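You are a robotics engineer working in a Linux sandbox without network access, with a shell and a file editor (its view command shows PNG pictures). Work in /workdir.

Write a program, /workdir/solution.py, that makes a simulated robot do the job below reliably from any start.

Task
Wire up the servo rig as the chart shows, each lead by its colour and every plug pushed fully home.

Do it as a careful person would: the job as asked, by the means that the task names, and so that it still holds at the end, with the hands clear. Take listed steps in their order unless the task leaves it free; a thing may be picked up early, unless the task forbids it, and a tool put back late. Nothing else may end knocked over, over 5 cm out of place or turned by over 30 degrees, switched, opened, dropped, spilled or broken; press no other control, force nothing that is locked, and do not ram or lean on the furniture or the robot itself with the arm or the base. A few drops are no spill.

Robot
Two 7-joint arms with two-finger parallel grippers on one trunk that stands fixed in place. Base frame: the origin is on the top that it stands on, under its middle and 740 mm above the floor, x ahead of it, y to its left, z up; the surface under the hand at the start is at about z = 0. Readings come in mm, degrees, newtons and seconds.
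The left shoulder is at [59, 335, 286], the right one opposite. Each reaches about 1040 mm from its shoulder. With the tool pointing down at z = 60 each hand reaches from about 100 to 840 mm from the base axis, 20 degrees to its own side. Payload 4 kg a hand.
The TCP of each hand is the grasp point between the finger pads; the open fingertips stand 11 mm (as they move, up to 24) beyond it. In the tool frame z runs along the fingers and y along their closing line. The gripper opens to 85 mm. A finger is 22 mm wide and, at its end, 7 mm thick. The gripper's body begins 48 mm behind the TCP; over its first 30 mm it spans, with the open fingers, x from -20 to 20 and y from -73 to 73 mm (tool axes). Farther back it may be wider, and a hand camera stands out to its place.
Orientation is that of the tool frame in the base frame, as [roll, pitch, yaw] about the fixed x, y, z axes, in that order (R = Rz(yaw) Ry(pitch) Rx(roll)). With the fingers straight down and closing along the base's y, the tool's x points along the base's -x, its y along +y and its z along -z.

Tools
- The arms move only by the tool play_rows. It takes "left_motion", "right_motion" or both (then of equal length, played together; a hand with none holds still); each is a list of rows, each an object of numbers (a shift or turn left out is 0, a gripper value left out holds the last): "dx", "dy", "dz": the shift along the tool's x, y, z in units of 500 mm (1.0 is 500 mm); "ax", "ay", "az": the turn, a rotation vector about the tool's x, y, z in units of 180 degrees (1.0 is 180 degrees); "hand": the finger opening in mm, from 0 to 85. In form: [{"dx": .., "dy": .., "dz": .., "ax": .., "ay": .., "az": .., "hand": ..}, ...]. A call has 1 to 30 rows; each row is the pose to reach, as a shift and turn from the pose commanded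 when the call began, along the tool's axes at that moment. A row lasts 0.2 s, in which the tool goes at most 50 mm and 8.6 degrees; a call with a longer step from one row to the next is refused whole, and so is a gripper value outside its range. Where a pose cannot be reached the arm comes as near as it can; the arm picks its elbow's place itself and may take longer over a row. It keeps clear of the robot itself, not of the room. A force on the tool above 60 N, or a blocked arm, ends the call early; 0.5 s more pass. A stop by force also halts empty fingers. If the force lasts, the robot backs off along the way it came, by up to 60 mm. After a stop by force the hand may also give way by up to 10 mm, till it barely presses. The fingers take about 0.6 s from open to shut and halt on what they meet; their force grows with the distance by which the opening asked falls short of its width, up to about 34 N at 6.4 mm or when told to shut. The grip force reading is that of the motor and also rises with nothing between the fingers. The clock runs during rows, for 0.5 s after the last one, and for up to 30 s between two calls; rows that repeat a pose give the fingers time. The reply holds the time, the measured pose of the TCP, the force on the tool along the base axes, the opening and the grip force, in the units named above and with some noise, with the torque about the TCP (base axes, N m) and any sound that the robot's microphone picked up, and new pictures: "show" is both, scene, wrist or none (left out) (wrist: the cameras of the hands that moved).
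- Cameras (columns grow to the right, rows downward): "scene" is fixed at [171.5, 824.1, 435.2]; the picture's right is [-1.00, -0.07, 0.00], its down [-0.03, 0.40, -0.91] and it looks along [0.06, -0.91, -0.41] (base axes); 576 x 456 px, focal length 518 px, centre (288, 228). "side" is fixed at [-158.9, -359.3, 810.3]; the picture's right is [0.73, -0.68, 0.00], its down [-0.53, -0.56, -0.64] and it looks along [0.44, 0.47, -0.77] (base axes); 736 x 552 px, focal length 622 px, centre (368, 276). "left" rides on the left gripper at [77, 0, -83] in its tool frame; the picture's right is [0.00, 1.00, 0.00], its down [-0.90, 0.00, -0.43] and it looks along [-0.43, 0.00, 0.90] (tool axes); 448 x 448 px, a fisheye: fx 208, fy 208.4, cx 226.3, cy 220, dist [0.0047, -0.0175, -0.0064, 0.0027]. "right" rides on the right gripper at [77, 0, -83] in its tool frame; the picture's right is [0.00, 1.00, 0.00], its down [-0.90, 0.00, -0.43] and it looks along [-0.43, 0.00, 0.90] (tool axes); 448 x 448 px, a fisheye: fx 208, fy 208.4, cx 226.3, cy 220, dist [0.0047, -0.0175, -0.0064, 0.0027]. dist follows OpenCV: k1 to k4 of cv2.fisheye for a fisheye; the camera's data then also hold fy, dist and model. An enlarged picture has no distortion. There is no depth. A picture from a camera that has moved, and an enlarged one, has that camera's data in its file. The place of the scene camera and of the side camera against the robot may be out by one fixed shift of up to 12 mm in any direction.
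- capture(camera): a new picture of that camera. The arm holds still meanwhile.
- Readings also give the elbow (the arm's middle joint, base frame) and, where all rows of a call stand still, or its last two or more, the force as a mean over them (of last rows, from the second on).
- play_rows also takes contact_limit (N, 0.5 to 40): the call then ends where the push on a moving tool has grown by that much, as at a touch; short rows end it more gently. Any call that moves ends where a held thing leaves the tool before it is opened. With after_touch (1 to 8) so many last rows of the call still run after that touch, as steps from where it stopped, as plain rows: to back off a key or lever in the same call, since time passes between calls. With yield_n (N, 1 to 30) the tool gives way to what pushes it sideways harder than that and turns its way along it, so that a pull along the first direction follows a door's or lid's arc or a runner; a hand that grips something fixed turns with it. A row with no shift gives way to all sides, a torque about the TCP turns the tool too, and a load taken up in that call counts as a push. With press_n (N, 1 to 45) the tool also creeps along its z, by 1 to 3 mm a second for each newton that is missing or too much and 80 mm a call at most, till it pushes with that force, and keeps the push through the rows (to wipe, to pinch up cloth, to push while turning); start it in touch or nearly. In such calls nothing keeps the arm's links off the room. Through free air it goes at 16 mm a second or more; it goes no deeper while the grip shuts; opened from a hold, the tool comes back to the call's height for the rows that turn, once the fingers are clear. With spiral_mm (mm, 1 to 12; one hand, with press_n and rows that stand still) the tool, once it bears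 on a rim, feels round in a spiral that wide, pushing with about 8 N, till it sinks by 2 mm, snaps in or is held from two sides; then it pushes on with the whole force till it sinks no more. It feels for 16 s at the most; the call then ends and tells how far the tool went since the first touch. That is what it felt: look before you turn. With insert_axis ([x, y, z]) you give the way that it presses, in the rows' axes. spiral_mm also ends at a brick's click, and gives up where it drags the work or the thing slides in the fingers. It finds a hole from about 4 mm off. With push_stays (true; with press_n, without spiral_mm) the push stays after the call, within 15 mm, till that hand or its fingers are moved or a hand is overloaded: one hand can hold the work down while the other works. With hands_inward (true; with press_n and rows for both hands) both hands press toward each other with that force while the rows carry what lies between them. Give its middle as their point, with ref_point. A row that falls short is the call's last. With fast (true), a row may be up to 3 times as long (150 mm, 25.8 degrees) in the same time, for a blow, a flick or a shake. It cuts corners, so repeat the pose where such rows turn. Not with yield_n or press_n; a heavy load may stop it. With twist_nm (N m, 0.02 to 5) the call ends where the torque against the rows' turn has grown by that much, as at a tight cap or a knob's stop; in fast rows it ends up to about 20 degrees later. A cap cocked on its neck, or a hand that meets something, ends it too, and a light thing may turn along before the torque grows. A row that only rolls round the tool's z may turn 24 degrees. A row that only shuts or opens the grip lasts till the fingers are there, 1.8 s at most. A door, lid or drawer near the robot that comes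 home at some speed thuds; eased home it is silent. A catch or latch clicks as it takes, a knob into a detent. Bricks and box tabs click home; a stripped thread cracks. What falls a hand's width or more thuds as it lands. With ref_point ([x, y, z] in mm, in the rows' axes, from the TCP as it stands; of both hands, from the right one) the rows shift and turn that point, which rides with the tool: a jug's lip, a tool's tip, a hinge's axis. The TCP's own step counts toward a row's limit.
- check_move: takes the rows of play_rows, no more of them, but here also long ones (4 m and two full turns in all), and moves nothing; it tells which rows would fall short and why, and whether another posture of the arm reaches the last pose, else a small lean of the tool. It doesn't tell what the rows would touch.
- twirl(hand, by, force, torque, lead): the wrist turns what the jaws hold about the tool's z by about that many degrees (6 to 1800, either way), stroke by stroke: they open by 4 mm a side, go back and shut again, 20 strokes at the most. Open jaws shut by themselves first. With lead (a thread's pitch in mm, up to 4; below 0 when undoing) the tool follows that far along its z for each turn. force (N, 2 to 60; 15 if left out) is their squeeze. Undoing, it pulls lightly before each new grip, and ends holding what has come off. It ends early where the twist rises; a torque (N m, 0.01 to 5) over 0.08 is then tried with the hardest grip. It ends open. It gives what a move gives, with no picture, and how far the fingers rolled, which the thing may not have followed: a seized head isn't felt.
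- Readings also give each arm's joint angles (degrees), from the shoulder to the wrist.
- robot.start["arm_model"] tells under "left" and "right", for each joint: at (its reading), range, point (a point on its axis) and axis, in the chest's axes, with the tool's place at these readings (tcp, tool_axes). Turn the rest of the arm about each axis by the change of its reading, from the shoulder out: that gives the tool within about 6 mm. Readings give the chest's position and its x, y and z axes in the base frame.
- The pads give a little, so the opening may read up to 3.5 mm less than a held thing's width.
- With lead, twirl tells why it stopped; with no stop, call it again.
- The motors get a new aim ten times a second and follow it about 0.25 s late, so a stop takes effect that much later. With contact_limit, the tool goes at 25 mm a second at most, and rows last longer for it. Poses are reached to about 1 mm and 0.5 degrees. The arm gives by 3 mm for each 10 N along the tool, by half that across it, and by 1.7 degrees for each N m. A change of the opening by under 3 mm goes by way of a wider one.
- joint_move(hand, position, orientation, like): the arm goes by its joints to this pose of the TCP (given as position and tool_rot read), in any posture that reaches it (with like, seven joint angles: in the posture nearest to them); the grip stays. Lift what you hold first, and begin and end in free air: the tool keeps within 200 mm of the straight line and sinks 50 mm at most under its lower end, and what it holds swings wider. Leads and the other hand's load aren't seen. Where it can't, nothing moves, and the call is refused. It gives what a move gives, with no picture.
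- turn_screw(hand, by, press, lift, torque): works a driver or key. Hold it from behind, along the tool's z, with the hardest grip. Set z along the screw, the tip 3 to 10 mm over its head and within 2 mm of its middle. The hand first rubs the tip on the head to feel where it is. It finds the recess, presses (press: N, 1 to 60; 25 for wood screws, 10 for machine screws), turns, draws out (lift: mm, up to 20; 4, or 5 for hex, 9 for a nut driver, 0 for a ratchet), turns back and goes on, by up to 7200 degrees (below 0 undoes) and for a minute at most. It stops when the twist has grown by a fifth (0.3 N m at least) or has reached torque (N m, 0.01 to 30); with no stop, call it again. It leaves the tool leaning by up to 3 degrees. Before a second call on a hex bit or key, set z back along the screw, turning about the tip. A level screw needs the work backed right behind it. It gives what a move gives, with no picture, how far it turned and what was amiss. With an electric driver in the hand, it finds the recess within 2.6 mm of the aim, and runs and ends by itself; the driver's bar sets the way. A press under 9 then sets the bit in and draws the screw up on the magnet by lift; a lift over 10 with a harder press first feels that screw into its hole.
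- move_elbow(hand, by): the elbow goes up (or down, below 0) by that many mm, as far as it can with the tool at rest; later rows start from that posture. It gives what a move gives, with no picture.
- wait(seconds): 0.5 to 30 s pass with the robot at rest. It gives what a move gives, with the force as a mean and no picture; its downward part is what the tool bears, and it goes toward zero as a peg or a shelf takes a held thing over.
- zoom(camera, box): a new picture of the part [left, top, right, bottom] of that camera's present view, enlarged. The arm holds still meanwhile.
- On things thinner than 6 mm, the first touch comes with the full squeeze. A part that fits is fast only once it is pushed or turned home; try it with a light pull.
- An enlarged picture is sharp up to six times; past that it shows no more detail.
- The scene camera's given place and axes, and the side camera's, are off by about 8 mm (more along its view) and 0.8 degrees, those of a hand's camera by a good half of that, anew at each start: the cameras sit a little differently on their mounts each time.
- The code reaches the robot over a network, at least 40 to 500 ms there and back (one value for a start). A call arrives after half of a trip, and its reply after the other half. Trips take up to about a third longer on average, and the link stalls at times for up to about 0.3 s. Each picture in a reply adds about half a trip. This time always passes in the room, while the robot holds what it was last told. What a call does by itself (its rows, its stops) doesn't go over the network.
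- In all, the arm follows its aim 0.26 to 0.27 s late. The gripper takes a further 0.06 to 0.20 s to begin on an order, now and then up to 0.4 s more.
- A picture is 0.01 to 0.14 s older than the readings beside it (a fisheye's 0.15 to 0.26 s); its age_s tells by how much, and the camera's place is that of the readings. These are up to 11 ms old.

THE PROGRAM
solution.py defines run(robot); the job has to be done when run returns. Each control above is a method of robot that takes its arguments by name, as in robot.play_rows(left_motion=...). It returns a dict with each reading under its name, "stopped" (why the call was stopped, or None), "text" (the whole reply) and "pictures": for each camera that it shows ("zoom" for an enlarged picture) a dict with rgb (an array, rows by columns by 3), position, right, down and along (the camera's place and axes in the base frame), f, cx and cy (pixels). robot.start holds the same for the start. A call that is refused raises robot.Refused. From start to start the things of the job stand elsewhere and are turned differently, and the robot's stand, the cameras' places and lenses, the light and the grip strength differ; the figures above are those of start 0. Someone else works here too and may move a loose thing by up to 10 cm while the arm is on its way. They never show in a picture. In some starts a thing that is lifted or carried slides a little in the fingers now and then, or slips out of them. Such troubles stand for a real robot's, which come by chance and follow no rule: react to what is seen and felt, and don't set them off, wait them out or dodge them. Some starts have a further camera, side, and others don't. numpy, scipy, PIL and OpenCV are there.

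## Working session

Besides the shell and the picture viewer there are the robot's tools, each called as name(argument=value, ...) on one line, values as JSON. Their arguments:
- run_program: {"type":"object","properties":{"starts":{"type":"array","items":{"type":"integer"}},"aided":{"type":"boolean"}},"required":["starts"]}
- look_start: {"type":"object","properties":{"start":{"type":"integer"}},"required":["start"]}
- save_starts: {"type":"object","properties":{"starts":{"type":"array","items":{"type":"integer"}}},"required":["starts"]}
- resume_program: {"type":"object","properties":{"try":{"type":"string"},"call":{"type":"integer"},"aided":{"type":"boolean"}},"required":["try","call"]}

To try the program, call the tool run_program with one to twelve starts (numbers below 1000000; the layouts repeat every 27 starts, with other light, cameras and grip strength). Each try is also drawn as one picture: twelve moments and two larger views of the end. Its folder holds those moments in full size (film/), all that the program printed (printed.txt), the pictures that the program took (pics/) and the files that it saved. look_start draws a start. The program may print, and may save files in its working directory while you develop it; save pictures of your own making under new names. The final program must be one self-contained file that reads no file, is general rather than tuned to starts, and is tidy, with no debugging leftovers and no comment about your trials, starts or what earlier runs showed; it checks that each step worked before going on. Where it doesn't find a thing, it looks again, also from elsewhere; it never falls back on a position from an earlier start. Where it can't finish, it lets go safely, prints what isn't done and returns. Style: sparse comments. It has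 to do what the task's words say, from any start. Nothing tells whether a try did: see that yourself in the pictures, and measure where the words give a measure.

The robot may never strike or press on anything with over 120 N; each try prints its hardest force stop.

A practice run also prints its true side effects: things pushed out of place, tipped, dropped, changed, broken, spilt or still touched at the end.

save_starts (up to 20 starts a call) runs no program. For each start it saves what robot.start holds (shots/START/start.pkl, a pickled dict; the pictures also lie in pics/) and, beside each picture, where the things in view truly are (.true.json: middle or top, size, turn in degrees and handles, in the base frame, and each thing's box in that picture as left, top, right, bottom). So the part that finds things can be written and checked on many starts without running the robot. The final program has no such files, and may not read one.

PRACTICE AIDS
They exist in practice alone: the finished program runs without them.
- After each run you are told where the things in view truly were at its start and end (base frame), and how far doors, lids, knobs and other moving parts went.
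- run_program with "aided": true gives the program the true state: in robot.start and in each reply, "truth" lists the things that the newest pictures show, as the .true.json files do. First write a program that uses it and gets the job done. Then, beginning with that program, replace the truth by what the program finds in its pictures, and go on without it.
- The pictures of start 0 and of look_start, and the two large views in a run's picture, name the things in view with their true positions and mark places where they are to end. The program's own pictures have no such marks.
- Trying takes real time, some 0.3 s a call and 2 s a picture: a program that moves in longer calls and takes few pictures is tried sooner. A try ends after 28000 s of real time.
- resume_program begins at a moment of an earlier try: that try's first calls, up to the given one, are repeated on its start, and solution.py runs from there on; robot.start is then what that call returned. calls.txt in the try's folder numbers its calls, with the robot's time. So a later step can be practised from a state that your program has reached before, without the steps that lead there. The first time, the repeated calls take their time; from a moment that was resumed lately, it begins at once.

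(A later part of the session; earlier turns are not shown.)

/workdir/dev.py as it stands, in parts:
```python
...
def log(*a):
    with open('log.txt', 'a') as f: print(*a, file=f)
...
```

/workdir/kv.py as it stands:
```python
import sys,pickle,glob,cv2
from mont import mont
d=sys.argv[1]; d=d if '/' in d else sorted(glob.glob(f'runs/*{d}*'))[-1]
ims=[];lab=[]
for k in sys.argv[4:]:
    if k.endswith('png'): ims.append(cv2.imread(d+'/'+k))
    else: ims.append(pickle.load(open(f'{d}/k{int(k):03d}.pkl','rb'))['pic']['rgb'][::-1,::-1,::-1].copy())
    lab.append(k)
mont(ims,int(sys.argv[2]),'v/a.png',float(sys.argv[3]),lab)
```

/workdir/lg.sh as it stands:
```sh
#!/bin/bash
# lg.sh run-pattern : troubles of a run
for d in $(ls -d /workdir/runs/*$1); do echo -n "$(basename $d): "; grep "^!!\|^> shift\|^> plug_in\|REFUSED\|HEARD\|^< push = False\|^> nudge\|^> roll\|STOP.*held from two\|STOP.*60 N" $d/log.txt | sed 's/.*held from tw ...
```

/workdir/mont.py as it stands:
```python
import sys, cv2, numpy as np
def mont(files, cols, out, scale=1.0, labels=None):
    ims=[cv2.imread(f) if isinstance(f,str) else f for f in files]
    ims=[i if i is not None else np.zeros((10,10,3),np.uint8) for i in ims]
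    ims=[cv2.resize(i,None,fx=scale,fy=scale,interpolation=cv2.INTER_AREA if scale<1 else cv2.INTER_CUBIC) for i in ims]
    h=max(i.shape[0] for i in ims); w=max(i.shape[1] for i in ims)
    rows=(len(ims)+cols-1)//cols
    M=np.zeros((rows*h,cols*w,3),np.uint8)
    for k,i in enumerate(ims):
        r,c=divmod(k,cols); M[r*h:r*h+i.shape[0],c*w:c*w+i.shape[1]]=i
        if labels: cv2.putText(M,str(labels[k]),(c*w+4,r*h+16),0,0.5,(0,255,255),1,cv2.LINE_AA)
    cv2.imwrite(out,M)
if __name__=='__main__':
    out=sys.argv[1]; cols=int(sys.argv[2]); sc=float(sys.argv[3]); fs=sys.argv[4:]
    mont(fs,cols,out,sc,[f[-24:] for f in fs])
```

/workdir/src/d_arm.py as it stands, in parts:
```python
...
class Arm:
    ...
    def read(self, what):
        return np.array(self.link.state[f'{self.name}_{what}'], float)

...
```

```bash
cd /workdir && grep -n -B22 -A16 "#166 " runs/028_start3272/log.txt | cut -c1-260; echo; grep -n -B16 -A6 "push = False" runs/028_start3306/log.txt | cut -c1-300 | head -60
```

```text
269-  #156 399s r 1 [ 380.3 -210.    47. ] [-180.   -1. -180.] F [-0. -1. -1.] o 28.0 0.0 J [ 16  32  -5 124   6  25 154]  
270-  #157 400s r 4 [ 330.5 -210.2  138. ] [180.   1. 180.] F [-0. -0.  1.] o 28.0 0.1 J [ 16  14  -9 129   4  37 152]  
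271-> plug_in blue DATA
272-> take blue function
273-> find blue
274-  #158 403s r 6 [288.  -70.5 188.1] [-180.    0.  180.] F [-0.  0.  0.] o 50.2 0.1 J [ 37  15 -14 114   4  51 127]  
275-  #159 [k036] right capture   r[80, 962, 7]/-62,90 r[11, 899, 7]/-22,90 y[383, -210, 30]/0,90 y[357, -46, 7]/-8,90 g[237, 882, 11]/95,67 g[332, 951, 7]/94,90 b[381, -325, 30]/0,90 b[349, -72, 7]/14,90
276-< plugs blue 0.45 = [P(349.8,-71.5/15 0.88)]
277-  #160 [k037] right zoom [168, 159, 282, 273]  r[80, 962, 7]/-62,90 r[11, 899, 7]/-22,90 y[383, -210, 30]/0,90 y[357, -46, 7]/-8,90 g[237, 882, 11]/95,67 g[332, 951, 7]/94,90 b[381, -325, 30]/0,90 b[349, -72, 7]/14,90
278-< plugs blue 0.50 = [P(349.9,-71.9/14 0.97)]
279-< find = [P(349.9,-71.9/14 0.97)]
280-> grasp blue P(349.9,-71.9/14 0.97)
281-> hover blue P(349.9,-71.9/14 0.97)
282-  #161 406s r 4 [353.1 -72.6 118.7] [ 180.   -0. -166.] F [-1.  1.  0.] o 32.1 0.1 J [ 30  27 -14 113  10  42 143]  
283-  #162 [k038] right zoom [162, 126, 290, 254]  r[80, 962, 7]/-62,90 r[11, 899, 7]/-22,90 y[383, -210, 30]/0,90 y[357, -46, 7]/-8,90 g[237, 882, 11]/95,67 g[332, 951, 7]/94,90 b[381, -325, 30]/0,90 b[349, -72, 7]/14,90
284-< plugs blue 0.50 = [P(349.6,-72.0/14 0.98)]
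285-< hover = [Plan P(349.6,-72.0/14 0.98)]
286-< room blue P(349.6,-72.0/14 0.98) 4 = [ 8.5 21.5]
287-< room blue P(349.6,-72.0/14 0.98) 10 = [11.  21.5]
288-  #163 409s r 3 [341.7 -77.   55.6] [ 180.    0. -166.] F [ 0. -1. -1.] o 27.3 0.0 J [ 34  33 -10 118  12  30 141]  
289-  #164 411s r 5 [344.7 -75.2  32.1] [ 180.  -10. -166.] F [-1.  0.  2.] o 27.3 0.3 J [ 28  41 -15 109   8  40 147]  
290-  #165 412s r 1 [344.4 -74.8  32.2] [-180.  -10. -166.] F [-2.  0.  3.] o 17.7 3.4 J [ 28  42 -15 109   8  40 147]  
291:  #166 417s r 19 [342.4 -76.3  24.2] [ 180.    0. -166.] F [-1. -0.  2.] o 17.7 3.6 J [ 35  38  -9 119  14  24 139]  STOP stopped in row 19 (right hand): the force on the tool passed its limit at 60 N (the readings are from after th
292-  #167 418s r 1 [342.4 -76.4  24.2] [ 180.    0. -166.] F [-0.  0. -1.] o 17.7 22.5 J [ 35  38  -9 119  14  24 139]  
293-  #168 419s r 1 [341.9 -77.4  50.2] [ 180.    0. -166.] F [ 0. -0.  0.] o 17.7 22.4 J [ 34  34 -11 119  13  28 140]  
294-< grasp = [23.00 17.20 True]
295-TRUE held tilt 90 yaw 14 at [350. -75.  33.] in hand [-8.4  0.3 17.2] tcp [341.9 -77.4  50.2] F [ 0.  -0.5  0.4] 17.7 22.4
296-< take = [23.00 17.20 True]
297-> carry [ 335.9 -100.3   47.2]
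298-  #169 422s r 6 [ 334.3 -100.3   46.9] [-180.   -0.  180.] F [ 0. -1. -0.] o 17.7 22.6 J [ 34  33  -8 122  10  26 131]  
299-  #170 424s r 6 [346.9 -99.6  47.2] [180.  -0. 180.] F [-0. -0.  1.] o 17.7 22.3 J [ 32  34  -8 120  10  27 132]  
300-  #171 426s r 5 [357.1 -99.8  47.2] [-180.   -0.  180.] F [ 0. -0. -1.] o 17.7 22.2 J [ 32  34  -8 119  10  28 132]  
301-> push [ 371.9 -100.3   47.2]
302-  #172 430s r 15 [ 372.9 -100.2   46.7] [-180.   -1. -180.] F [-1.  1.  0.] o 17.7 22.7 J [ 29  35 -10 116  10  30 134] HEARD snap STOP stopped in row 15 (right hand): the force on the tool changed by as much as was asked; the commanded pose now 
303-< push = True
304-> let_go blue
305-  #173 431s r 1 [ 372.8 -100.2   45.8] [ 180.   -0. -180.] F [ 1.  0. -0.] o 32.0 0.0 J [ 29  35 -10 117  11  29 134]  
306-  #174 433s r 3 [324.  -99.  140.5] [180.   0. 180.] F [-0.  0.  0.] o 32.0 0.1 J [ 30  20 -14 118   8  42 131]  
307-> plug_in yellow STICK

246-  #143 333s r 5 [ 378.8 -263.3   31.3] [-180.  -10.  167.] F [ 1.  0. -0.] o 28.1 0.1 J [-36  85 -93 118  74  89  84]  
247-  #144 334s r 1 [ 378.7 -263.4   31.1] [-180.  -10.  167.] F [-0.  0.  0.] o 13.8 9.5 J [-36  85 -93 118  74  89  84]  
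248-  #145 338s r 18 [ 376.9 -261.7   24.3] [180.   0. 167.] F [-0. -3. 18.] o 13.8 10.0 J [-34  82 -91 128  84  86  73]  
249-  #146 339s r 1 [ 377.  -261.6   24.3] [-180.    0.  167.] F [-0. -2. 17.] o 13.8 32.3 J [-34  82 -91 128  84  86  73]  
250-  #147 340s r 1 [ 374.1 -260.6   48.4] [180.   0. 167.] F [0. 1. 0.] o 13.8 32.9 J [-35  80 -95 128  79  88  74]  
251-< grasp = [17.00 17.30 True]
252-TRUE held tilt 89 yaw -13 at [ 379. -262.   31.] in hand [-5.1 -0.3 17.4] tcp [ 374.1 -260.6   48.4] F [0.  0.9 0.5] 13.8 32.9
253-< take = [17.00 17.30 True]
254-> carry [ 386.2 -260.2   47.3]
255-  #148 342s r 6 [ 384.8 -259.5   45.9] [ 180.   -0. -180.] F [ 0.  0. -0.] o 13.8 33.3 J [-34  82 -96 126  80  90  88]  
256-  #149 344s r 5 [ 396.8 -260.4   46.4] [-180.    0. -180.] F [ 0. -0.  0.] o 13.8 32.5 J [-34  82 -95 124  81  90  90]  
257-  #150 346s r 5 [ 408.1 -260.1   45.5] [ 180.   -0. -180.] F [-0. -0. -0.] o 13.8 33.5 J [-34  82 -95 122  81  90  93]  
258-> push [ 427.2 -260.2   47.3]
259-  #151 348s r 17 [ 414.6 -260.    44.7] [-180.   -1. -180.] F [-3. -0.  1.] o 13.8 32.5 J [-34  83 -95 120  81  91  94]  STOP stopped in row 10 (right hand): the force on the tool changed by as much as was asked; the commanded pose now 
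260-  #152 362s r 5 [ 424.4 -260.3   50.7] [ 179.   -2. -180.] F [-1. -0. -0.] o 13.8 33.8 J [-35  81 -94 117  79  89  98]  STOP stopped in row 5 (right hand): it sank and bears again, or is held from two sides; the commanded pose is now t
261-  #153 364s r 9 [ 424.7 -260.3   50.9] [ 179.   -2. -180.] F [-2.  0. -1.] o 13.8 32.9 J [-35  81 -94 117  78  89  98]  STOP stopped in row 7 (right hand): the force on the tool changed by as much as was asked; the commanded pose now l
262:< push = False
263-  #154 367s r 10 [ 394.8 -260.8   50.7] [ 179.   -2. -180.] F [-0. -0.  0.] o 13.8 32.3 J [-36  80 -94 122  78  87  93]  
264-> lay yellow [ 359.2 -260.2]
265-> carry [359.17 -260.25 45]
266-  #155 369s r 6 [ 358.9 -261.6   44.9] [-180.    0. -180.] F [ 0.  0. -1.] o 13.8 32.6 J [-34  79 -94 131  79  86  84]  
267-> put_down yellow
268-  #156 371s r 6 [ 358.6 -260.7   26.2] [-180.    0. -180.] F [-1.  0.  1.] o 13.8 32.4 J [-34  81 -91 131  83  85  83]  STOP stopped in row 6 (right hand): the force on the tool changed by as much as was asked; the commanded pose now l
--
404-  #223 481s l 1 [231.5 881.6  32.7] [-180.  -10. -109.] F [ 0.  0. -0.] o 14.2 8.5 J [-83  62 -23  61  21  71 169]  
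405-  #224 486s l 20 [231.9 879.5  24.3] [-180.    0. -108.] F [ 0. -1. 10.] o 14.2 8.8 J [-85  56 -23  77  24  52 164]  
406-  #225 487s l 1 [231.9 879.5  24.3] [ 180.    0. -108.] F [-0. -1.  8.] o 14.2 32.6 J [-85  56 -23  77  24  52 164]  
407-  #226 488s l 1 [230.4 877.4  47.8] [ 180.   -0. -108.] F [-1.  0.  1.] o 14.2 32.5 J [-85  54 -24  77  23  55 165]  
408-< grasp = [17.00 17.30 True]
409-TRUE held tilt 85 yaw 72 at [231. 880.  31.] in hand [-2.7  0.3 16.8] tcp [230.4 877.4  47.8] F [-0.7  0.3  0.7] 14.2 32.5
410-< take = [17.00 17.30 True]
411-> carry [386.2 249.8  47.3]
412-  #227 492s l 16 [356.3 566.1 169.3] [ 180.   -0. -118.] F [ 1. -0.  0.] o 14.2 32.2 J [-64  24 -34 110  17  52 140]  
413-  #228 496s l 16 [386.9 249.   48.7] [-180.    0. -180.] F [ 0.  0. -0.] o 14.2 32.6 J [-13  37 -37 126  44  31 122]  
414-  #229 498s l 5 [398.4 249.1  47.1] [ 180.   -0. -180.] F [ 0.  0. -0.] o 14.2 32.2 J [-14  38 -37 123  44  33 124]  
415-  #230 500s l 4 [407.3 250.2  47.7] [-180.    0.  180.] F [ 0. -1.  0.] o 14.2 32.3 J [-14  39 -38 122  44  33 124]  
416-> push [427.2 249.8  47.3]
417-  #231 503s l 17 [416.5 249.8  47. ] [180.  -1. 180.] F [-1.  0. -1.] o 14.2 32.1 J [-15  40 -39 119  43  36 127]  STOP stopped in row 12 (left hand): the force on the tool changed by as much as was asked; the commanded pose now l
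418-  #232 508s l 5 [424.4 249.6  51.9] [ 179.   -3. -180.] F [-1.  0.  1.] o 14.2 32.6 J [-15  42 -40 116  40  41 129]  STOP stopped in row 5 (left hand): it sank and bears again, or is held from two sides; the commanded pose is now th
419-  #233 510s l 9 [424.8 249.8  52.2] [179.  -4. 180.] F [-1.  0. -1.] o 14.2 32.4 J [-16  42 -41 115  40  42 130]  STOP stopped in row 8 (left hand): the force on the tool changed by as much as was asked; the commanded pose now li
420:< push = False
421-  #234 513s l 10 [395.1 249.5  51.3] [ 180.   -3. -180.] F [ 1. -0. -0.] o 14.2 32.3 J [-15  40 -40 121  41  38 126]  
422-> lay green [359.2 249.8]
423-> carry [359.17 249.75 45]
424-  #235 515s l 6 [357.9 249.6  42.8] [-180.    0.  180.] F [ 0. -0. -0.] o 14.2 32.6 J [-11  36 -35 131  48  27 117]  
425-> put_down green
426-  #236 517s l 5 [359.1 249.8  26. ] [-180.    0.  180.] F [-0. -1.  1.] o 14.2 32.6 J [ -8  38 -31 131  52  24 113]  STOP stopped in row 5 (left hand): the force on the tool changed by as much as was asked; the commanded pose now li
```

```bash
cd /workdir && sed -n 164,168p runs/028_start3272/calls.txt | cut -c1-400; python - <<'EOF'
import glob,re,numpy as np
F=[]
for f in sorted(glob.glob('runs/028_*/log.txt')):
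    L=open(f).read().split('\n')
    for i,l in enumerate(L):
        if l.startswith('< grasp'):
            m=L[i-3]
            r=re.search(r'\[(.*?)\] \[(.*?)\] F \[(.*?)\] o (\S+) (\S+)',m)
            if r:
                p=np.array(r[1].split(),float); f_=np.array(r[3].split(),float)
                F.append((p[2],f_[2],float(r[5]),'STOP' in m))
F=np.array(F); print(len(F), F[:,3].sum())
for k in range(3): print(np.percentile(F[:,k],[0,5,25,50,75,95,100]))
print(F[F[:,3]>0])
EOF
python kv.py 028_start3272 2 1.5 37 38
```

```text
164 402.7 s play_rows
165 403.1 s capture
166 404.1 s zoom
167 406.4 s play_rows
168 406.8 s zoom
147 1.0
[24.  24.1 24.2 24.3 24.5 25.7 27.2]
[ 2.  8. 10. 12. 14. 16. 20.]
[ 3.3   3.83  5.5   7.3   8.8  10.3  12.8 ]
[[24.2  2.   3.6  1. ]]
```

View /workdir/v/a.png

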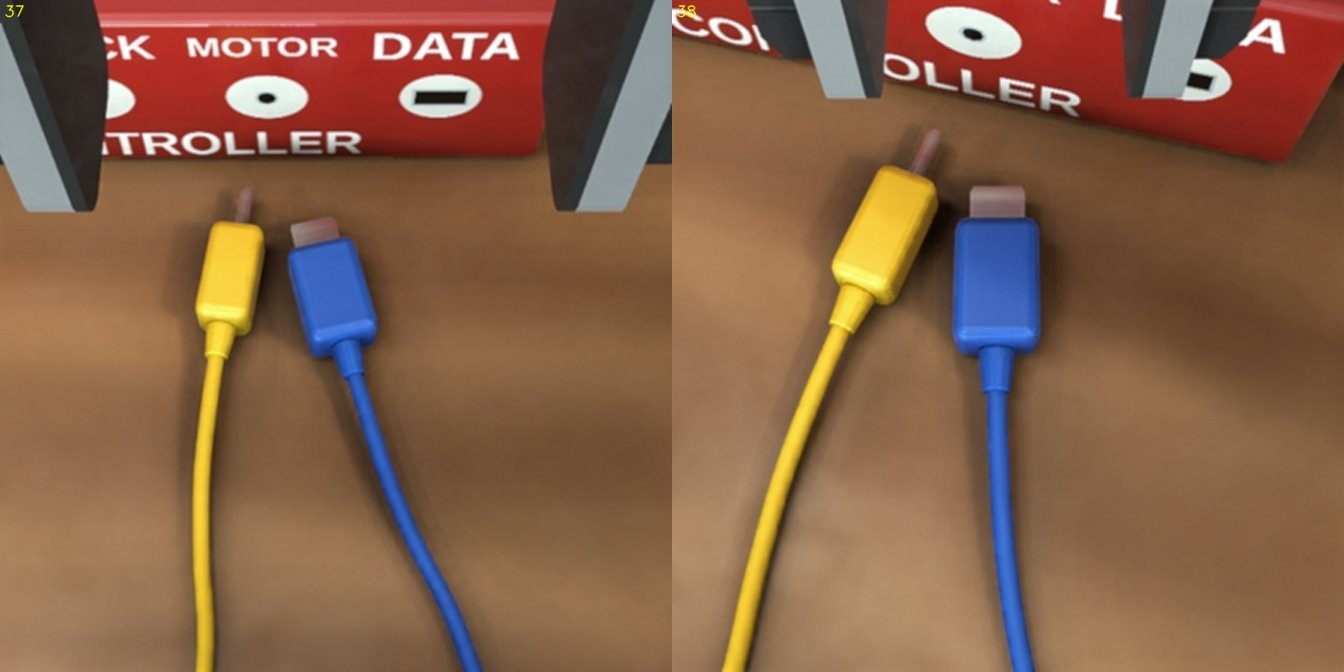

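run_program(starts=[10001,20402,30803,41204,51605,62006,72407,82808,93209,103610,114011,124412])

```text
start 10001: the program ran to its end; ended at 615 s after 317 calls; force stops 0; side effects: none; picture: runs/029_start10001/film.png
truly, at the start (base frame, mm): red lead middle [238.0, -231.0, 3.0]; red plug middle [227.0, -83.0, 7.0], turned -4.0 degrees; red plug middle [271.0, -86.0, 7.0], turned -4.0 degrees; yellow lead middle [273.0, 215.0, 3.0]; yellow plug middle [228.0, 71.0, 7.0], turned 171.0 degrees; yellow plug middle [271.0, 64.0, 7.0], turned 171.0 degrees; green lead middle [377.0, -252.0, 3.0]; green plug middle [371.0, -90.0, 7.0], turned 22.0 degrees; green plug middle [411.0, -73.0, 7.0], turned 22.0 degrees; blue lead middle [379.0, 156.0, 3.0]; blue plug middle [314.0, 23.0, 7.0], turned 162.0 degrees; blue plug middle [356.0, 10.0, 7.0], turned 162.0 degrees; wiring chart middle [642.0, 40.0, 161.0], turned -90.0 degrees; purple t-shirt middle [617.0, 550.0, 345.0]
truly, at the end (base frame, mm): red lead middle [295.0, 197.0, 19.0]; red plug middle [431.0, 240.0, 30.0], turned -90.0 degrees; red plug middle [431.0, 130.0, 30.0], turned 90.0 degrees; yellow lead middle [294.0, -71.0, 10.0]; yellow plug middle [434.0, -160.0, 30.0], turned -90.0 degrees; yellow plug middle [433.0, 40.0, 30.0], turned -90.0 degrees; green lead middle [324.0, 183.0, 14.0]; green plug middle [433.0, 350.0, 30.0], turned 23.0 degrees; green plug middle [433.0, -5.0, 30.0], turned 90.0 degrees; blue lead middle [296.0, -169.0, 9.0]; blue plug middle [431.0, -275.0, 30.0], turned -90.0 degrees; blue plug middle [431.0, -50.0, 30.0], turned -90.0 degrees
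truly, parts that move: light switch rocker turns from -7 (shut) to 7 (open) degrees: 7 at the start, 7 to 7 on the way, 7 at the end
All eight plugs are home.

start 20402: the program ran to its end; ended at 653 s after 284 calls; force stops 0; side effects: none; picture: runs/029_start20402/film.png
truly, at the start (base frame, mm): red lead middle [254.0, -180.0, 3.0]; red plug middle [175.0, -54.0, 7.0], turned 23.0 degrees; red plug middle [216.0, -37.0, 7.0], turned 23.0 degrees; yellow lead middle [190.0, 212.0, 3.0]; yellow plug middle [189.0, 61.0, 7.0], turned -172.0 degrees; yellow plug middle [232.0, 67.0, 7.0], turned -172.0 degrees; green lead middle [364.0, -170.0, 3.0]; green plug middle [291.0, -5.0, 7.0], turned 17.0 degrees; green plug middle [333.0, 8.0, 7.0], turned 17.0 degrees; blue lead middle [306.0, 276.0, 3.0]; blue plug middle [365.0, 140.0, 7.0], turned -148.0 degrees; blue plug middle [402.0, 163.0, 7.0], turned -148.0 degrees; wiring chart middle [634.0, 97.0, 161.0], turned -92.0 degrees; purple t-shirt middle [618.0, 550.0, 345.0]
truly, at the end (base frame, mm): red lead middle [297.0, 199.0, 18.0]; red plug middle [431.0, 240.0, 30.0], turned -90.0 degrees; red plug middle [431.0, 130.0, 30.0], turned 90.0 degrees; yellow lead middle [294.0, -71.0, 10.0]; yellow plug middle [433.0, -160.0, 30.0], turned -90.0 degrees; yellow plug middle [433.0, 40.0, 30.0], turned -90.0 degrees; green lead middle [307.0, 179.0, 11.0]; green plug middle [433.0, 350.0, 30.0], turned -90.0 degrees; green plug middle [433.0, -5.0, 30.0], turned 89.0 degrees; blue lead middle [296.0, -169.0, 9.0]; blue plug middle [431.0, -275.0, 30.0], turned -90.0 degrees; blue plug middle [431.0, -50.0, 30.0], turned -90.0 degrees; purple t-shirt middle [618.0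, 550.0, 345.0]
All eight plugs are home.

start 30803: the program ran to its end; ended at 577 s after 288 calls; force stops 0; side effects: none; picture: runs/029_start30803/film.png
truly, at the start (base frame, mm): red lead middle [282.0, -160.0, 3.0]; red plug middle [237.0, -19.0, 7.0], turned 10.0 degrees; red plug middle [280.0, -11.0, 7.0], turned 10.0 degrees; yellow lead middle [316.0, 294.0, 3.0]; yellow plug middle [298.0, 144.0, 7.0], turned -178.0 degrees; yellow plug middle [342.0, 146.0, 7.0], turned -178.0 degrees; green lead middle [349.0, -321.0, 3.0]; green plug middle [325.0, -142.0, 7.0], turned 2.0 degrees; green plug middle [369.0, -142.0, 7.0], turned 0.0 degrees; blue lead middle [381.0, 152.0, 6.0]; blue plug middle [338.0, 11.0, 7.0], turned 175.0 degrees; blue plug middle [382.0, 7.0, 7.0], turned 175.0 degrees; wiring chart middle [636.0, -20.0, 161.0], turned -89.0 degrees; purple t-shirt middle [617.0, 500.0, 345.0]
truly, at the end (base frame, mm): red lead middle [298.0, 150.0, 19.0]; red plug middle [431.0, 190.0, 30.0], turned -90.0 degrees; red plug middle [431.0, 80.0, 30.0], turned 90.0 degrees; yellow lead middle [294.0, -120.0, 10.0]; yellow plug middle [434.0, -210.0, 30.0], turned -90.0 degrees; yellow plug middle [433.0, -10.0, 30.0], turned -90.0 degrees; green lead middle [307.0, 130.0, 11.0]; green plug middle [433.0, 300.0, 30.0], turned -90.0 degrees; green plug middle [433.0, -55.0, 30.0], turned 90.0 degrees; blue lead middle [295.0, -217.0, 10.0]; blue plug middle [431.0, -325.0, 30.0], turned -90.0 degrees; blue plug middle [431.0, -100.0, 30.0], turned -89.0 degrees
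All eight plugs are home.

start 41204: the program ran to its end; ended at 582 s after 284 calls; force stops 0; side effects: none; picture: runs/029_start41204/film.png
truly, at the start (base frame, mm): red lead middle [126.0, -111.0, 3.0]; red plug middle [188.0, 24.0, 7.0], turned -33.0 degrees; red plug middle [225.0, 0.0, 7.0], turned -33.0 degrees; yellow lead middle [287.0, 282.0, 3.0]; yellow plug middle [235.0, 140.0, 7.0], turned 168.0 degrees; yellow plug middle [278.0, 131.0, 7.0], turned 168.0 degrees; green lead middle [344.0, -280.0, 3.0]; green plug middle [339.0, -100.0, 7.0], turned -5.0 degrees; green plug middle [383.0, -104.0, 7.0], turned -5.0 degrees; blue lead middle [366.0, 208.0, 3.0]; blue plug middle [362.0, 59.0, 7.0], turned -173.0 degrees; blue plug middle [405.0, 64.0, 7.0], turned -173.0 degrees; wiring chart middle [632.0, 16.0, 161.0], turned -91.0 degrees; purple t-shirt middle [618.0, 550.0, 345.0]
truly, at the end (base frame, mm): red lead middle [297.0, 200.0, 18.0]; red plug middle [431.0, 240.0, 30.0], turned -90.0 degrees; red plug middle [431.0, 130.0, 30.0], turned 90.0 degrees; yellow lead middle [294.0, -71.0, 11.0]; yellow plug middle [433.0, -160.0, 30.0], turned -90.0 degrees; yellow plug middle [433.0, 40.0, 30.0], turned -90.0 degrees; green lead middle [307.0, 178.0, 12.0]; green plug middle [433.0, 350.0, 30.0], turned -90.0 degrees; green plug middle [433.0, -5.0, 30.0], turned 90.0 degrees; blue lead middle [296.0, -168.0, 10.0]; blue plug middle [430.0, -275.0, 31.0], turned -91.0 degrees; blue plug middle [431.0, -50.0, 30.0], turned -90.0 degrees; purple t-shirt middle [618.0, 550.0, 345.0]
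All eight plugs are home.

start 51605: the program ran to its end; ended at 672 s after 332 calls; force stops 0; side effects: none; picture: runs/029_start51605/film.png
truly, at the start (base frame, mm): red lead middle [192.0, -156.0, 3.0]; red plug middle [167.0, -10.0, 7.0], turned 1.0 degrees; red plug middle [211.0, -9.0, 7.0], turned 1.0 degrees; yellow lead middle [336.0, 354.0, 3.0]; yellow plug middle [239.0, 239.0, 7.0], turned 148.0 degrees; yellow plug middle [276.0, 216.0, 7.0], turned 148.0 degrees; green lead middle [383.0, -243.0, 3.0]; green plug middle [352.0, -65.0, 7.0], turned 3.0 degrees; green plug middle [396.0, -63.0, 7.0], turned 3.0 degrees; blue lead middle [396.0, 275.0, 3.0]; blue plug middle [350.0, 136.0, 7.0], turned 168.0 degrees; blue plug middle [393.0, 127.0, 7.0], turned 168.0 degrees; purple t-shirt middle [617.0, 550.0, 345.0]; wiring chart middle [629.0, 56.0, 161.0], turned -90.0 degrees; light switch rocker middle [734.0, -450.0, 403.0], turned to 7.0 degrees (shut -7.0, open 7.0)
truly, at the end (base frame, mm): red lead middle [298.0, 201.0, 19.0]; red plug middle [431.0, 240.0, 30.0], turned -90.0 degrees; red plug middle [431.0, 130.0, 30.0], turned 90.0 degrees; yellow lead middle [297.0, -80.0, 11.0]; yellow plug middle [434.0, -160.0, 30.0], turned -90.0 degrees; yellow plug middle [433.0, 40.0, 30.0], turned -90.0 degrees; green lead middle [307.0, 181.0, 11.0]; green plug middle [433.0, 350.0, 30.0], turned -90.0 degrees; green plug middle [433.0, -5.0, 30.0], turned 90.0 degrees; blue lead middle [301.0, -135.0, 10.0]; blue plug middle [431.0, -275.0, 30.0], turned -91.0 degrees; blue plug middle [431.0, -50.0, 30.0], turned -90.0 degrees
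truly, parts that move: light switch rocker turns from -7 (shut) to 7 (open) degrees: 7 at the start, 7 to 7 on the way, 7 at the end
All eight plugs are home.

start 62006: the program ran to its end; ended at 646 s after 283 calls; force stops 0; side effects: none; picture: runs/029_start62006/film.png
truly, at the start (base frame, mm): red lead middle [126.0, -113.0, 3.0]; red plug middle [190.0, 21.0, 7.0], turned -34.0 degrees; red plug middle [227.0, -4.0, 7.0], turned -34.0 degrees; yellow lead middle [238.0, 330.0, 3.0]; yellow plug middle [158.0, 202.0, 7.0], turned 157.0 degrees; yellow plug middle [198.0, 185.0, 7.0], turned 157.0 degrees; green lead middle [257.0, -245.0, 3.0]; green plug middle [294.0, -68.0, 7.0], turned -19.0 degrees; green plug middle [336.0, -82.0, 7.0], turned -19.0 degrees; blue lead middle [242.0, 185.0, 7.0]; blue plug middle [281.0, 42.0, 7.0], turned -152.0 degrees; blue plug middle [320.0, 62.0, 7.0], turned -152.0 degrees; purple t-shirt middle [567.0, 550.0, 345.0]; wiring chart middle [578.0, 46.0, 161.0], turned -90.0 degrees; light switch rocker middle [684.0, -450.0, 403.0], turned to 7.0 degrees (shut -7.0, open 7.0)
truly, at the end (base frame, mm): red lead middle [248.0, 201.0, 17.0]; red plug middle [381.0, 240.0, 29.0], turned -90.0 degrees; red plug middle [381.0, 130.0, 30.0], turned 90.0 degrees; yellow lead middle [244.0, -69.0, 10.0]; yellow plug middle [383.0, -160.0, 30.0], turned -90.0 degrees; yellow plug middle [383.0, 40.0, 30.0], turned -90.0 degrees; green lead middle [258.0, 179.0, 11.0]; green plug middle [383.0, 350.0, 30.0], turned -90.0 degrees; green plug middle [383.0, -5.0, 30.0], turned 90.0 degrees; blue lead middle [245.0, -166.0, 9.0]; blue plug middle [381.0, -275.0, 30.0], turned -90.0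 degrees; blue plug middle [381.0, -50.0, 30.0], turned -90.0 degrees; purple t-shirt middle [567.0, 550.0, 345.0]
truly, parts that move: light switch rocker turns from -7 (shut) to 7 (open) degrees: 7 at the start, 7 to 7 on the way, 7 at the end
All eight plugs are home.

start 72407: the program ran to its end; ended at 783 s after 416 calls; force stops 0; side effects: none; picture: runs/029_start72407/film.png
truly, at the start (base frame, mm): red lead middle [204.0, -246.0, 3.0]; red plug middle [250.0, -105.0, 7.0], turned -27.0 degrees; red plug middle [289.0, -125.0, 7.0], turned -27.0 degrees; yellow lead middle [302.0, 319.0, 4.0]; yellow plug middle [216.0, 185.0, 7.0], turned 153.0 degrees; yellow plug middle [271.0, 179.0, 7.0], turned 150.0 degrees; green lead middle [370.0, -177.0, 3.0]; green plug middle [348.0, 2.0, 7.0], turned 0.0 degrees; green plug middle [392.0, 2.0, 7.0], turned 0.0 degrees; blue lead middle [352.0, 266.0, 3.0]; blue plug middle [364.0, 118.0, 7.0], turned -169.0 degrees; blue plug middle [406.0, 128.0, 7.0], turned -168.0 degrees; wiring chart middle [641.0, -26.0, 161.0], turned -90.0 degrees; purple t-shirt middle [617.0, 550.0, 345.0]
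truly, at the end (base frame, mm): red lead middle [298.0, 201.0, 18.0]; red plug middle [431.0, 240.0, 30.0], turned -90.0 degrees; red plug middle [431.0, 130.0, 30.0], turned 91.0 degrees; yellow lead middle [303.0, -85.0, 11.0]; yellow plug middle [433.0, -160.0, 30.0], turned -90.0 degrees; yellow plug middle [433.0, 40.0, 30.0], turned -90.0 degrees; green lead middle [307.0, 181.0, 11.0]; green plug middle [433.0, 350.0, 30.0], turned -90.0 degrees; green plug middle [433.0, -5.0, 30.0], turned 90.0 degrees; blue lead middle [297.0, -149.0, 11.0]; blue plug middle [431.0, -275.0, 30.0], turned -91.0 degrees; blue plug middle [431.0, -50.0, 30.0], turned -90.0 degrees; purple t-shirt middle [617.0, 550.0, 345.0]
All eight plugs are home.

start 82808: the program ran to its end; ended at 557 s after 286 calls; force stops 0; side effects: none; picture: runs/029_start82808/film.png
truly, at the start (base frame, mm): red lead middle [246.0, -363.0, 3.0]; red plug middle [225.0, -216.0, 7.0], turned 0.0 degrees; red plug middle [269.0, -216.0, 7.0], turned 0.0 degrees; yellow lead middle [298.0, 229.0, 3.0]; yellow plug middle [253.0, 82.0, 7.0], turned 169.0 degrees; yellow plug middle [297.0, 82.0, 7.0], turned 179.0 degrees; green lead middle [326.0, -260.0, 3.0]; green plug middle [299.0, -81.0, 7.0], turned 1.0 degrees; green plug middle [343.0, -80.0, 7.0], turned 1.0 degrees; blue lead middle [367.0, 213.0, 4.0]; blue plug middle [364.0, 66.0, 7.0], turned -172.0 degrees; blue plug middle [407.0, 69.0, 7.0], turned -172.0 degrees; wiring chart middle [633.0, -48.0, 161.0], turned -91.0 degrees; purple t-shirt middle [617.0, 450.0, 345.0]
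truly, at the end (base frame, mm): red lead middle [296.0, 97.0, 18.0]; red plug middle [431.0, 140.0, 30.0], turned -90.0 degrees; red plug middle [431.0, 30.0, 29.0], turned 90.0 degrees; yellow lead middle [293.0, -166.0, 11.0]; yellow plug middle [434.0, -260.0, 30.0], turned -90.0 degrees; yellow plug middle [433.0, -60.0, 30.0], turned -90.0 degrees; green lead middle [307.0, 79.0, 11.0]; green plug middle [433.0, 250.0, 30.0], turned -90.0 degrees; green plug middle [433.0, -105.0, 30.0], turned 90.0 degrees; blue lead middle [296.0, -270.0, 9.0]; blue plug middle [431.0, -375.0, 30.0], turned -90.0 degrees; blue plug middle [431.0, -150.0, 30.0], turned -90.0 degrees
All eight plugs are home.

start 93209: the program ran to its end; ended at 653 s after 304 calls; force stops 0; side effects: none; picture: runs/029_start93209/film.png
truly, at the start (base frame, mm): red lead middle [249.0, -244.0, 4.0]; red plug middle [156.0, -135.0, 7.0], turned 24.0 degrees; red plug middle [190.0, -103.0, 7.0], turned 31.0 degrees; yellow lead middle [203.0, 302.0, 3.0]; yellow plug middle [164.0, 156.0, 7.0], turned 174.0 degrees; yellow plug middle [208.0, 151.0, 7.0], turned 174.0 degrees; green lead middle [222.0, -307.0, 3.0]; green plug middle [254.0, -136.0, 7.0], turned -27.0 degrees; green plug middle [311.0, -141.0, 7.0], turned -13.0 degrees; blue lead middle [282.0, 142.0, 3.0]; blue plug middle [278.0, -6.0, 7.0], turned -173.0 degrees; blue plug middle [321.0, -1.0, 7.0], turned -173.0 degrees; wiring chart middle [593.0, -10.0, 161.0], turned -90.0 degrees; purple t-shirt middle [567.0, 500.0, 345.0]
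truly, at the end (base frame, mm): red lead middle [295.0, 194.0, 14.0]; red plug middle [381.0, 190.0, 30.0], turned -90.0 degrees; red plug middle [381.0, 80.0, 30.0], turned -90.0 degrees; yellow lead middle [244.0, -121.0, 11.0]; yellow plug middle [383.0, -210.0, 30.0], turned -90.0 degrees; yellow plug middle [383.0, -10.0, 30.0], turned -90.0 degrees; green lead middle [258.0, 131.0, 13.0]; green plug middle [383.0, 300.0, 30.0], turned -90.0 degrees; green plug middle [383.0, -55.0, 30.0], turned 90.0 degrees; blue lead middle [246.0, -217.0, 10.0]; blue plug middle [381.0, -325.0, 30.0], turned -90.0 degrees; blue plug middle [381.0, -100.0, 30.0], turned -90.0 degrees; purple t-shirt middle [567.0, 500.0, 345.0]
All eight plugs are home.

start 103610: the program ran to its end; ended at 559 s after 280 calls; force stops 0; side effects: none; picture: runs/029_start103610/film.png
truly, at the start (base frame, mm): red lead middle [238.0, -231.0, 3.0]; red plug middle [227.0, -83.0, 7.0], turned -4.0 degrees; red plug middle [271.0, -86.0, 7.0], turned -4.0 degrees; yellow lead middle [273.0, 215.0, 3.0]; yellow plug middle [228.0, 71.0, 7.0], turned 171.0 degrees; yellow plug middle [271.0, 64.0, 7.0], turned 171.0 degrees; green lead middle [377.0, -252.0, 3.0]; green plug middle [371.0, -90.0, 7.0], turned 22.0 degrees; green plug middle [411.0, -73.0, 7.0], turned 22.0 degrees; blue lead middle [379.0, 156.0, 3.0]; blue plug middle [314.0, 23.0, 7.0], turned 162.0 degrees; blue plug middle [356.0, 10.0, 7.0], turned 162.0 degrees; wiring chart middle [642.0, 40.0, 161.0], turned -90.0 degrees; purple t-shirt middle [617.0, 550.0, 345.0]
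truly, at the end (base frame, mm): red lead middle [296.0, 196.0, 20.0]; red plug middle [431.0, 240.0, 30.0], turned -90.0 degrees; red plug middle [431.0, 130.0, 30.0], turned 90.0 degrees; yellow lead middle [294.0, -69.0, 10.0]; yellow plug middle [433.0, -160.0, 30.0], turned -90.0 degrees; yellow plug middle [433.0, 40.0, 30.0], turned -90.0 degrees; green lead middle [309.0, 183.0, 11.0]; green plug middle [433.0, 350.0, 30.0], turned -90.0 degrees; green plug middle [433.0, -5.0, 30.0], turned 90.0 degrees; blue lead middle [296.0, -166.0, 10.0]; blue plug middle [431.0, -275.0, 30.0], turned -90.0 degrees; blue plug middle [431.0, -50.0, 30.0], turned -90.0 degrees; purple t-shirt middle [617.0, 550.0, 345.0]
All eight plugs are home.

start 114011: the program ran to its end; ended at 567 s after 280 calls; force stops 0; side effects: none; picture: runs/029_start114011/film.png
truly, at the start (base frame, mm): red lead middle [254.0, -180.0, 3.0]; red plug middle [175.0, -54.0, 7.0], turned 23.0 degrees; red plug middle [216.0, -37.0, 7.0], turned 23.0 degrees; yellow lead middle [190.0, 212.0, 3.0]; yellow plug middle [189.0, 61.0, 7.0], turned -172.0 degrees; yellow plug middle [232.0, 67.0, 7.0], turned -172.0 degrees; green lead middle [364.0, -170.0, 3.0]; green plug middle [291.0, -5.0, 7.0], turned 17.0 degrees; green plug middle [333.0, 8.0, 7.0], turned 17.0 degrees; blue lead middle [306.0, 276.0, 3.0]; blue plug middle [365.0, 140.0, 7.0], turned -148.0 degrees; blue plug middle [402.0, 163.0, 7.0], turned -148.0 degrees; purple t-shirt middle [617.0, 550.0, 345.0]; wiring chart middle [634.0, 97.0, 161.0], turned -92.0 degrees
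truly, at the end (base frame, mm): red lead middle [297.0, 199.0, 18.0]; red plug middle [431.0, 240.0, 30.0], turned -90.0 degrees; red plug middle [431.0, 130.0, 30.0], turned 90.0 degrees; yellow lead middle [294.0, -71.0, 10.0]; yellow plug middle [434.0, -160.0, 30.0], turned -90.0 degrees; yellow plug middle [433.0, 40.0, 30.0], turned -90.0 degrees; green lead middle [307.0, 179.0, 11.0]; green plug middle [433.0, 350.0, 30.0], turned -90.0 degrees; green plug middle [433.0, -5.0, 30.0], turned 90.0 degrees; blue lead middle [296.0, -169.0, 9.0]; blue plug middle [431.0, -275.0, 30.0], turned -90.0 degrees; blue plug middle [431.0, -50.0, 30.0], turned -90.0 degrees
truly, parts that move: light switch rocker turns from -7 (shut) to 7 (open) degrees: 7 at the start, 7 to 7 on the way, 7 at the end
All eight plugs are home.

start 124412: the program ran to its end; ended at 626 s after 286 calls; force stops 0; side effects: none; picture: runs/029_start124412/film.png
truly, at the start (base frame, mm): red lead middle [282.0, -160.0, 3.0]; red plug middle [237.0, -19.0, 7.0], turned 10.0 degrees; red plug middle [280.0, -11.0, 7.0], turned 10.0 degrees; yellow lead middle [316.0, 294.0, 3.0]; yellow plug middle [299.0, 144.0, 7.0], turned -178.0 degrees; yellow plug middle [342.0, 146.0, 7.0], turned -178.0 degrees; green lead middle [349.0, -321.0, 3.0]; green plug middle [325.0, -142.0, 7.0], turned 2.0 degrees; green plug middle [369.0, -142.0, 7.0], turned 0.0 degrees; blue lead middle [381.0, 152.0, 6.0]; blue plug middle [338.0, 11.0, 7.0], turned 175.0 degrees; blue plug middle [382.0, 7.0, 7.0], turned 175.0 degrees; wiring chart middle [636.0, -20.0, 161.0], turned -89.0 degrees
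truly, at the end (base frame, mm): red lead middle [298.0, 152.0, 18.0]; red plug middle [431.0, 190.0, 30.0], turned -90.0 degrees; red plug middle [431.0, 80.0, 30.0], turned 90.0 degrees; yellow lead middle [294.0, -121.0, 10.0]; yellow plug middle [433.0, -210.0, 30.0], turned -90.0 degrees; yellow plug middle [433.0, -10.0, 30.0], turned -90.0 degrees; green lead middle [307.0, 131.0, 11.0]; green plug middle [433.0, 300.0, 30.0], turned -90.0 degrees; green plug middle [433.0, -55.0, 30.0], turned 90.0 degrees; blue lead middle [295.0, -218.0, 10.0]; blue plug middle [431.0, -325.0, 30.0], turned -90.0 degrees; blue plug middle [431.0, -100.0, 30.0], turned -90.0 degrees; purple t-shirt middle [618.0, 500.0, 345.0]
All eight plugs are home.
```

```bash
cd /workdir && ./lg.sh '029_*'; grep -h "< standout" runs/029_*/log.txt | awk '{print $NF}' | sort -n | uniq -c; grep "< standout" runs/029_start41204/log.txt
```

```text
029_start10001: +SERVO spiral |  < push = False |  !! plug_in the green plug did not go into SERVO | 
029_start103610: 
029_start114011: 
029_start124412: 
029_start20402: +MOTOR spiral | +POWER spiral | 
029_start30803: +MOTOR spiral | 
029_start41204: +COMPUTER spiral | +STICK spiral | 
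029_start51605: +DATA !! grasp the fingers closed on 3 mm and not on the blue plug | +DATA > nudge blue [395.8  21.1] 51.74 [-23.6  18.6] |  !! nudge there was no room to grip the blue plug | +DATA > nudge blue [385.6  30.4] 56.93 [-25.1  16.4] |  !! nudge there was no room to grip the blue plug | +STICK > nudge yellow [431.56 -0.89] 0 [-60 0] |  !! nudge there was no room to grip the yellow plug | +SERVO spiral | 
029_start62006: 
029_start72407: +DATA > nudge blue [431.17 -49.27] 0 [-60 0] |  !! nudge there was no room to grip the blue plug | +DATA > nudge blue [431.17 -48.25] 0 [-60 0] |    #350 680s r 20 [371.9 -49.6  34.3] HEARD pop  |  !! nudge there was no room to grip the blue plug | +DATA > nudge blue [431.17 -46.05] 0 [-60 0] |  !! nudge there was no room to grip the blue plug | +DATA > nudge blue [431.17 -39.78] 0 [-60 0] |  !! nudge there was no room to grip the blue plug | 
029_start82808: 
029_start93209: +DATA !! plug_in the blue plug did not go into DATA | 
      1 -1.75
      1 -1.25
      6 -1.00
     14 -0.75
     21 -0.50
     22 -0.25
     18 0.00
     12 0.25
      3 0.50
      2 0.75
      2 1.00
      1 1.50
< standout red [445.3 239.9  30. ] = 0.50
< standout red [445.3 129.9  30. ] = -0.25
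< standout green [445.3 349.9  30. ] = 0.00
< standout green [445.3  -5.1  30. ] = -0.75
< standout yellow [ 445.3 -160.1   30. ] = 0.00
< standout yellow [445.3  39.9  30. ] = -0.25
< standout blue [ 445.3 -275.1   30. ] = -0.25
< standout blue [445.3 -50.1  30. ] = -0.75
```

View /workdir/runs/029_start93209/film.png

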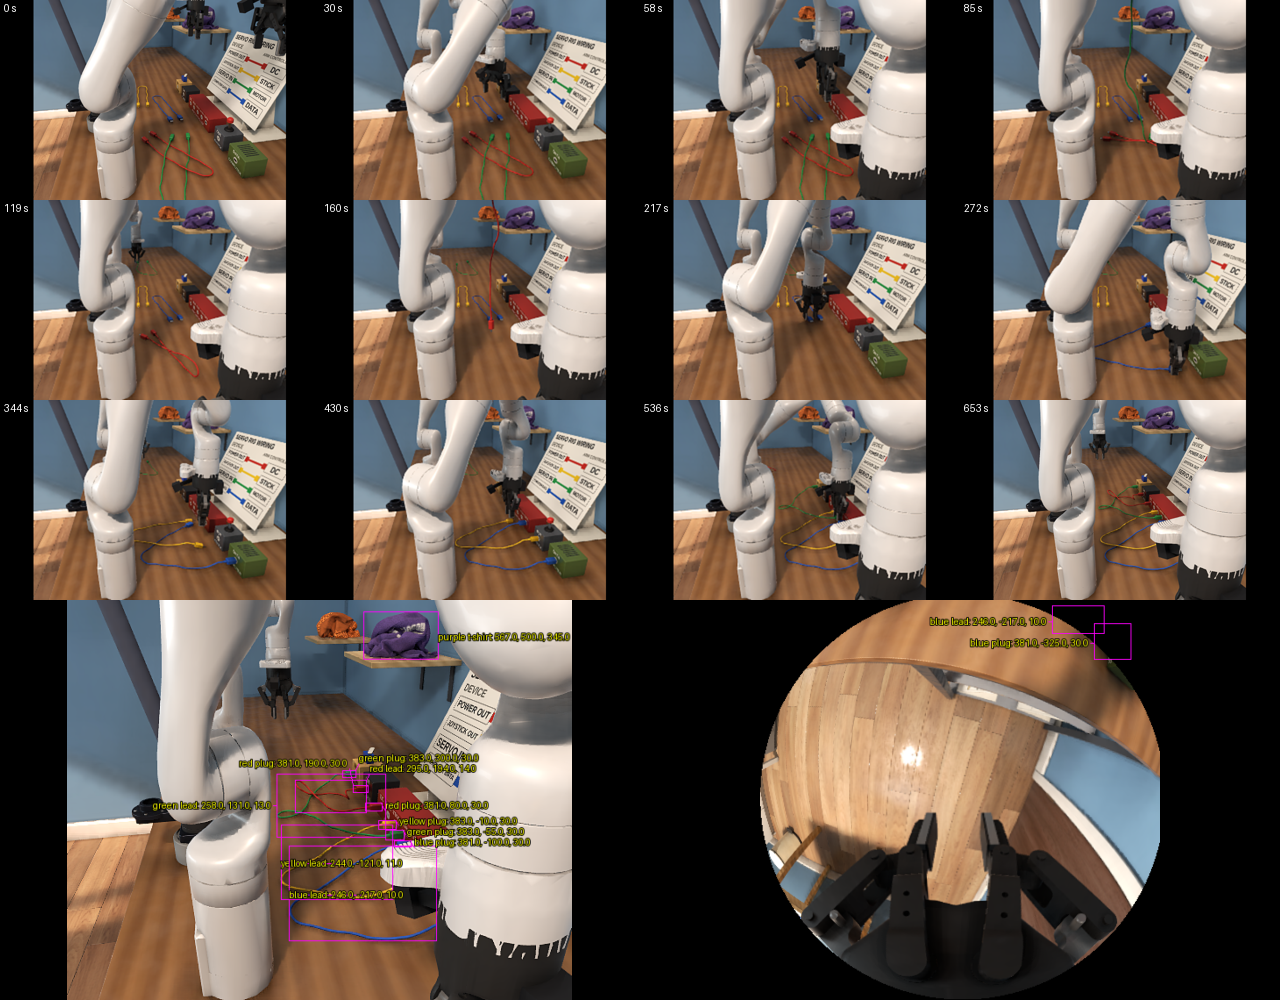

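```bash
cd /workdir && awk '/^> plug_in blue DATA/{c++} c>=1' runs/029_start72407/log.txt | grep -v "^> take\|^> find\|^> hover\|^< hover" | cut -c1-210 | sed 's/ J \[[^]]*\]//' | head -40; echo ......; grep -n "standout\|^> plug_in\|^> inspect\|!!" runs/029_start72407/log.txt | tail -52
```

```text
> plug_in blue DATA
  #155 342s r 8 [334.5 -22.2 190.7] [180.   0. 180.] F [-0. -0. -1.] o 50.2 0.1  
  #156 [k036] right capture   
< plugs blue 0.45 = [P(387.0,72.1/42 0.88)]
  #157 [k037] right zoom [233, 160, 341, 268]  
< plugs blue 0.50 = [P(386.5,71.7/41 0.96)]
< find = [P(386.5,71.7/41 0.96)]
> grasp blue P(386.5,71.7/41 0.96)
  #158 345s r 7 [386.2  71.9 119.7] [ 180.   -0. -139.] F [ 1. -0.  0.] o 31.9 0.2  
  #159 [k038] right zoom [157, 128, 295, 266]  
< plugs blue 0.50 = [P(386.3,71.9/42 0.97)]
< room blue P(386.3,71.9/42 0.97) 4 = [21.5 21.5]
  #160 346s r 3 [383.5  69.3  54.9] [-180.    0. -138.] F [ 0. -0. -1.] o 31.9 0.0  
  #161 348s r 5 [386.   72.5  32.3] [ 180.  -10. -138.] F [-1.  0. -0.] o 31.9 0.1  
  #162 349s r 1 [386.   72.5  32.5] [-180.  -10. -138.] F [-1.  0. -0.] o 17.9 6.9  
  #163 354s r 20 [385.4  72.4  24.3] [ 180.    0. -138.] F [1. 2. 9.] o 17.9 6.7  
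  #164 355s r 1 [385.3  72.3  24.4] [ 180.    0. -138.] F [1. 2. 9.] o 17.9 35.4  
  #165 356s r 1 [384.1  70.5  46.7] [-180.   -0. -138.] F [-0. -0.  0.] o 17.9 34.8  
< grasp = [17.00 17.40 True]
< take = [17.00 17.40 True]
> carry [392.2 -50.1  47.4]
  #166 359s r 11 [393.4 -49.9  46.1] [ 180.   -0. -180.] F [ 0. -0.  0.] o 17.9 35.4  
  #167 360s r 4 [402.9 -50.3  46.2] [-180.    0.  180.] F [ 0. -1. -1.] o 17.9 35.1  
  #168 362s r 5 [412.5 -51.   47.3] [ 180.   -0. -180.] F [ 0.  0. -1.] o 17.9 35.1  
> push [428.2 -50.1  47.4]
  #169 365s r 15 [431.2 -50.   47.4] [-180.   -1. -180.] F [-18.  -2.   8.] o 17.9 34.8 HEARD snap 
< push = True
> let_go blue
  #170 367s r 1 [431.1 -49.9  47.5] [-180.   -0.  180.] F [-0.  0.  0.] o 31.9 0.1  
  #171 368s r 3 [381.1 -49.2 140.6] [180.   1. 180.] F [-0. -0. -0.] o 31.9 0.2  
> plug_in yellow STICK
  #172 369s r 3 [339.  -20.6 190.3] [-180.    0.  180.] F [-0.  1. -0.] o 49.9 0.1  
  #173 [k039] right capture   
< plugs yellow 0.45 = [P(391.5,-71.0/-12 0.68) P(424.0,-173.7/-4 0.58)]
  #174 [k040] right zoom [135, 156, 251, 272]  
< plugs yellow 0.50 = [P(389.5,-70.4/-15 0.82)]
< find = [P(389.5,-70.4/-15 0.82)]
> grasp yellow P(389.5,-70.4/-15 0.82)
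  #175 372s r 4 [390.2 -71.2 118. ] [180.  -0. 165.] F [1. 0. 0.] o 28.0 0.1  
  #176 [k041] right zoom [162, 130, 296, 264]  
......
156:> plug_in yellow JOYSTICK
226:> plug_in blue COMPUTER
262:> plug_in blue DATA
296:> plug_in yellow STICK
330:> plug_in green SERVO
369:> plug_in green MOTOR
404:> plug_in red POWER
441:> plug_in red DC
477:> inspect red POWER
480:< standout red [445.2 239.9  30. ] = 0.00
482:> inspect red DC
485:< standout red [445.2 129.9  30. ] = 0.00
487:> inspect green SERVO
490:< standout green [445.2 349.9  30. ] = 0.25
492:> inspect green MOTOR
495:< standout green [445.2  -5.1  30. ] = -0.75
497:> inspect yellow JOYSTICK
502:< standout yellow [ 445.2 -160.1   30. ] = 0.25
504:> inspect yellow STICK
507:< standout yellow [445.2  39.9  30. ] = -0.75
509:> inspect blue COMPUTER
512:< standout blue [ 445.2 -275.1   30. ] = -0.25
514:> inspect blue DATA
521:> plug_in blue DATA
577:!! TROUBLE in nudge there was no room to grip the blue plug
581:> plug_in blue DATA
635:!! TROUBLE in nudge there was no room to grip the blue plug
639:> plug_in blue DATA
660:!! TROUBLE in nudge there was no room to grip the blue plug
664:> plug_in blue DATA
685:!! TROUBLE in nudge there was no room to grip the blue plug
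689:> plug_in blue DATA
724:> inspect red POWER
729:< standout red [445.2 239.9  30. ] = 0.00
731:> inspect red DC
734:< standout red [445.2 129.9  30. ] = -0.50
736:> inspect green SERVO
739:< standout green [445.2 349.9  30. ] = 0.00
741:> inspect green MOTOR
744:< standout green [445.2  -5.1  30. ] = -0.25
746:> inspect yellow JOYSTICK
751:< standout yellow [ 445.2 -160.1   30. ] = -0.75
753:> inspect yellow STICK
756:< standout yellow [445.2  39.9  30. ] = -0.50
758:> inspect blue COMPUTER
761:< standout blue [ 445.2 -275.1   30. ] = -0.25
763:> inspect blue DATA
766:< standout blue [445.2 -50.1  30. ] = -0.50
```

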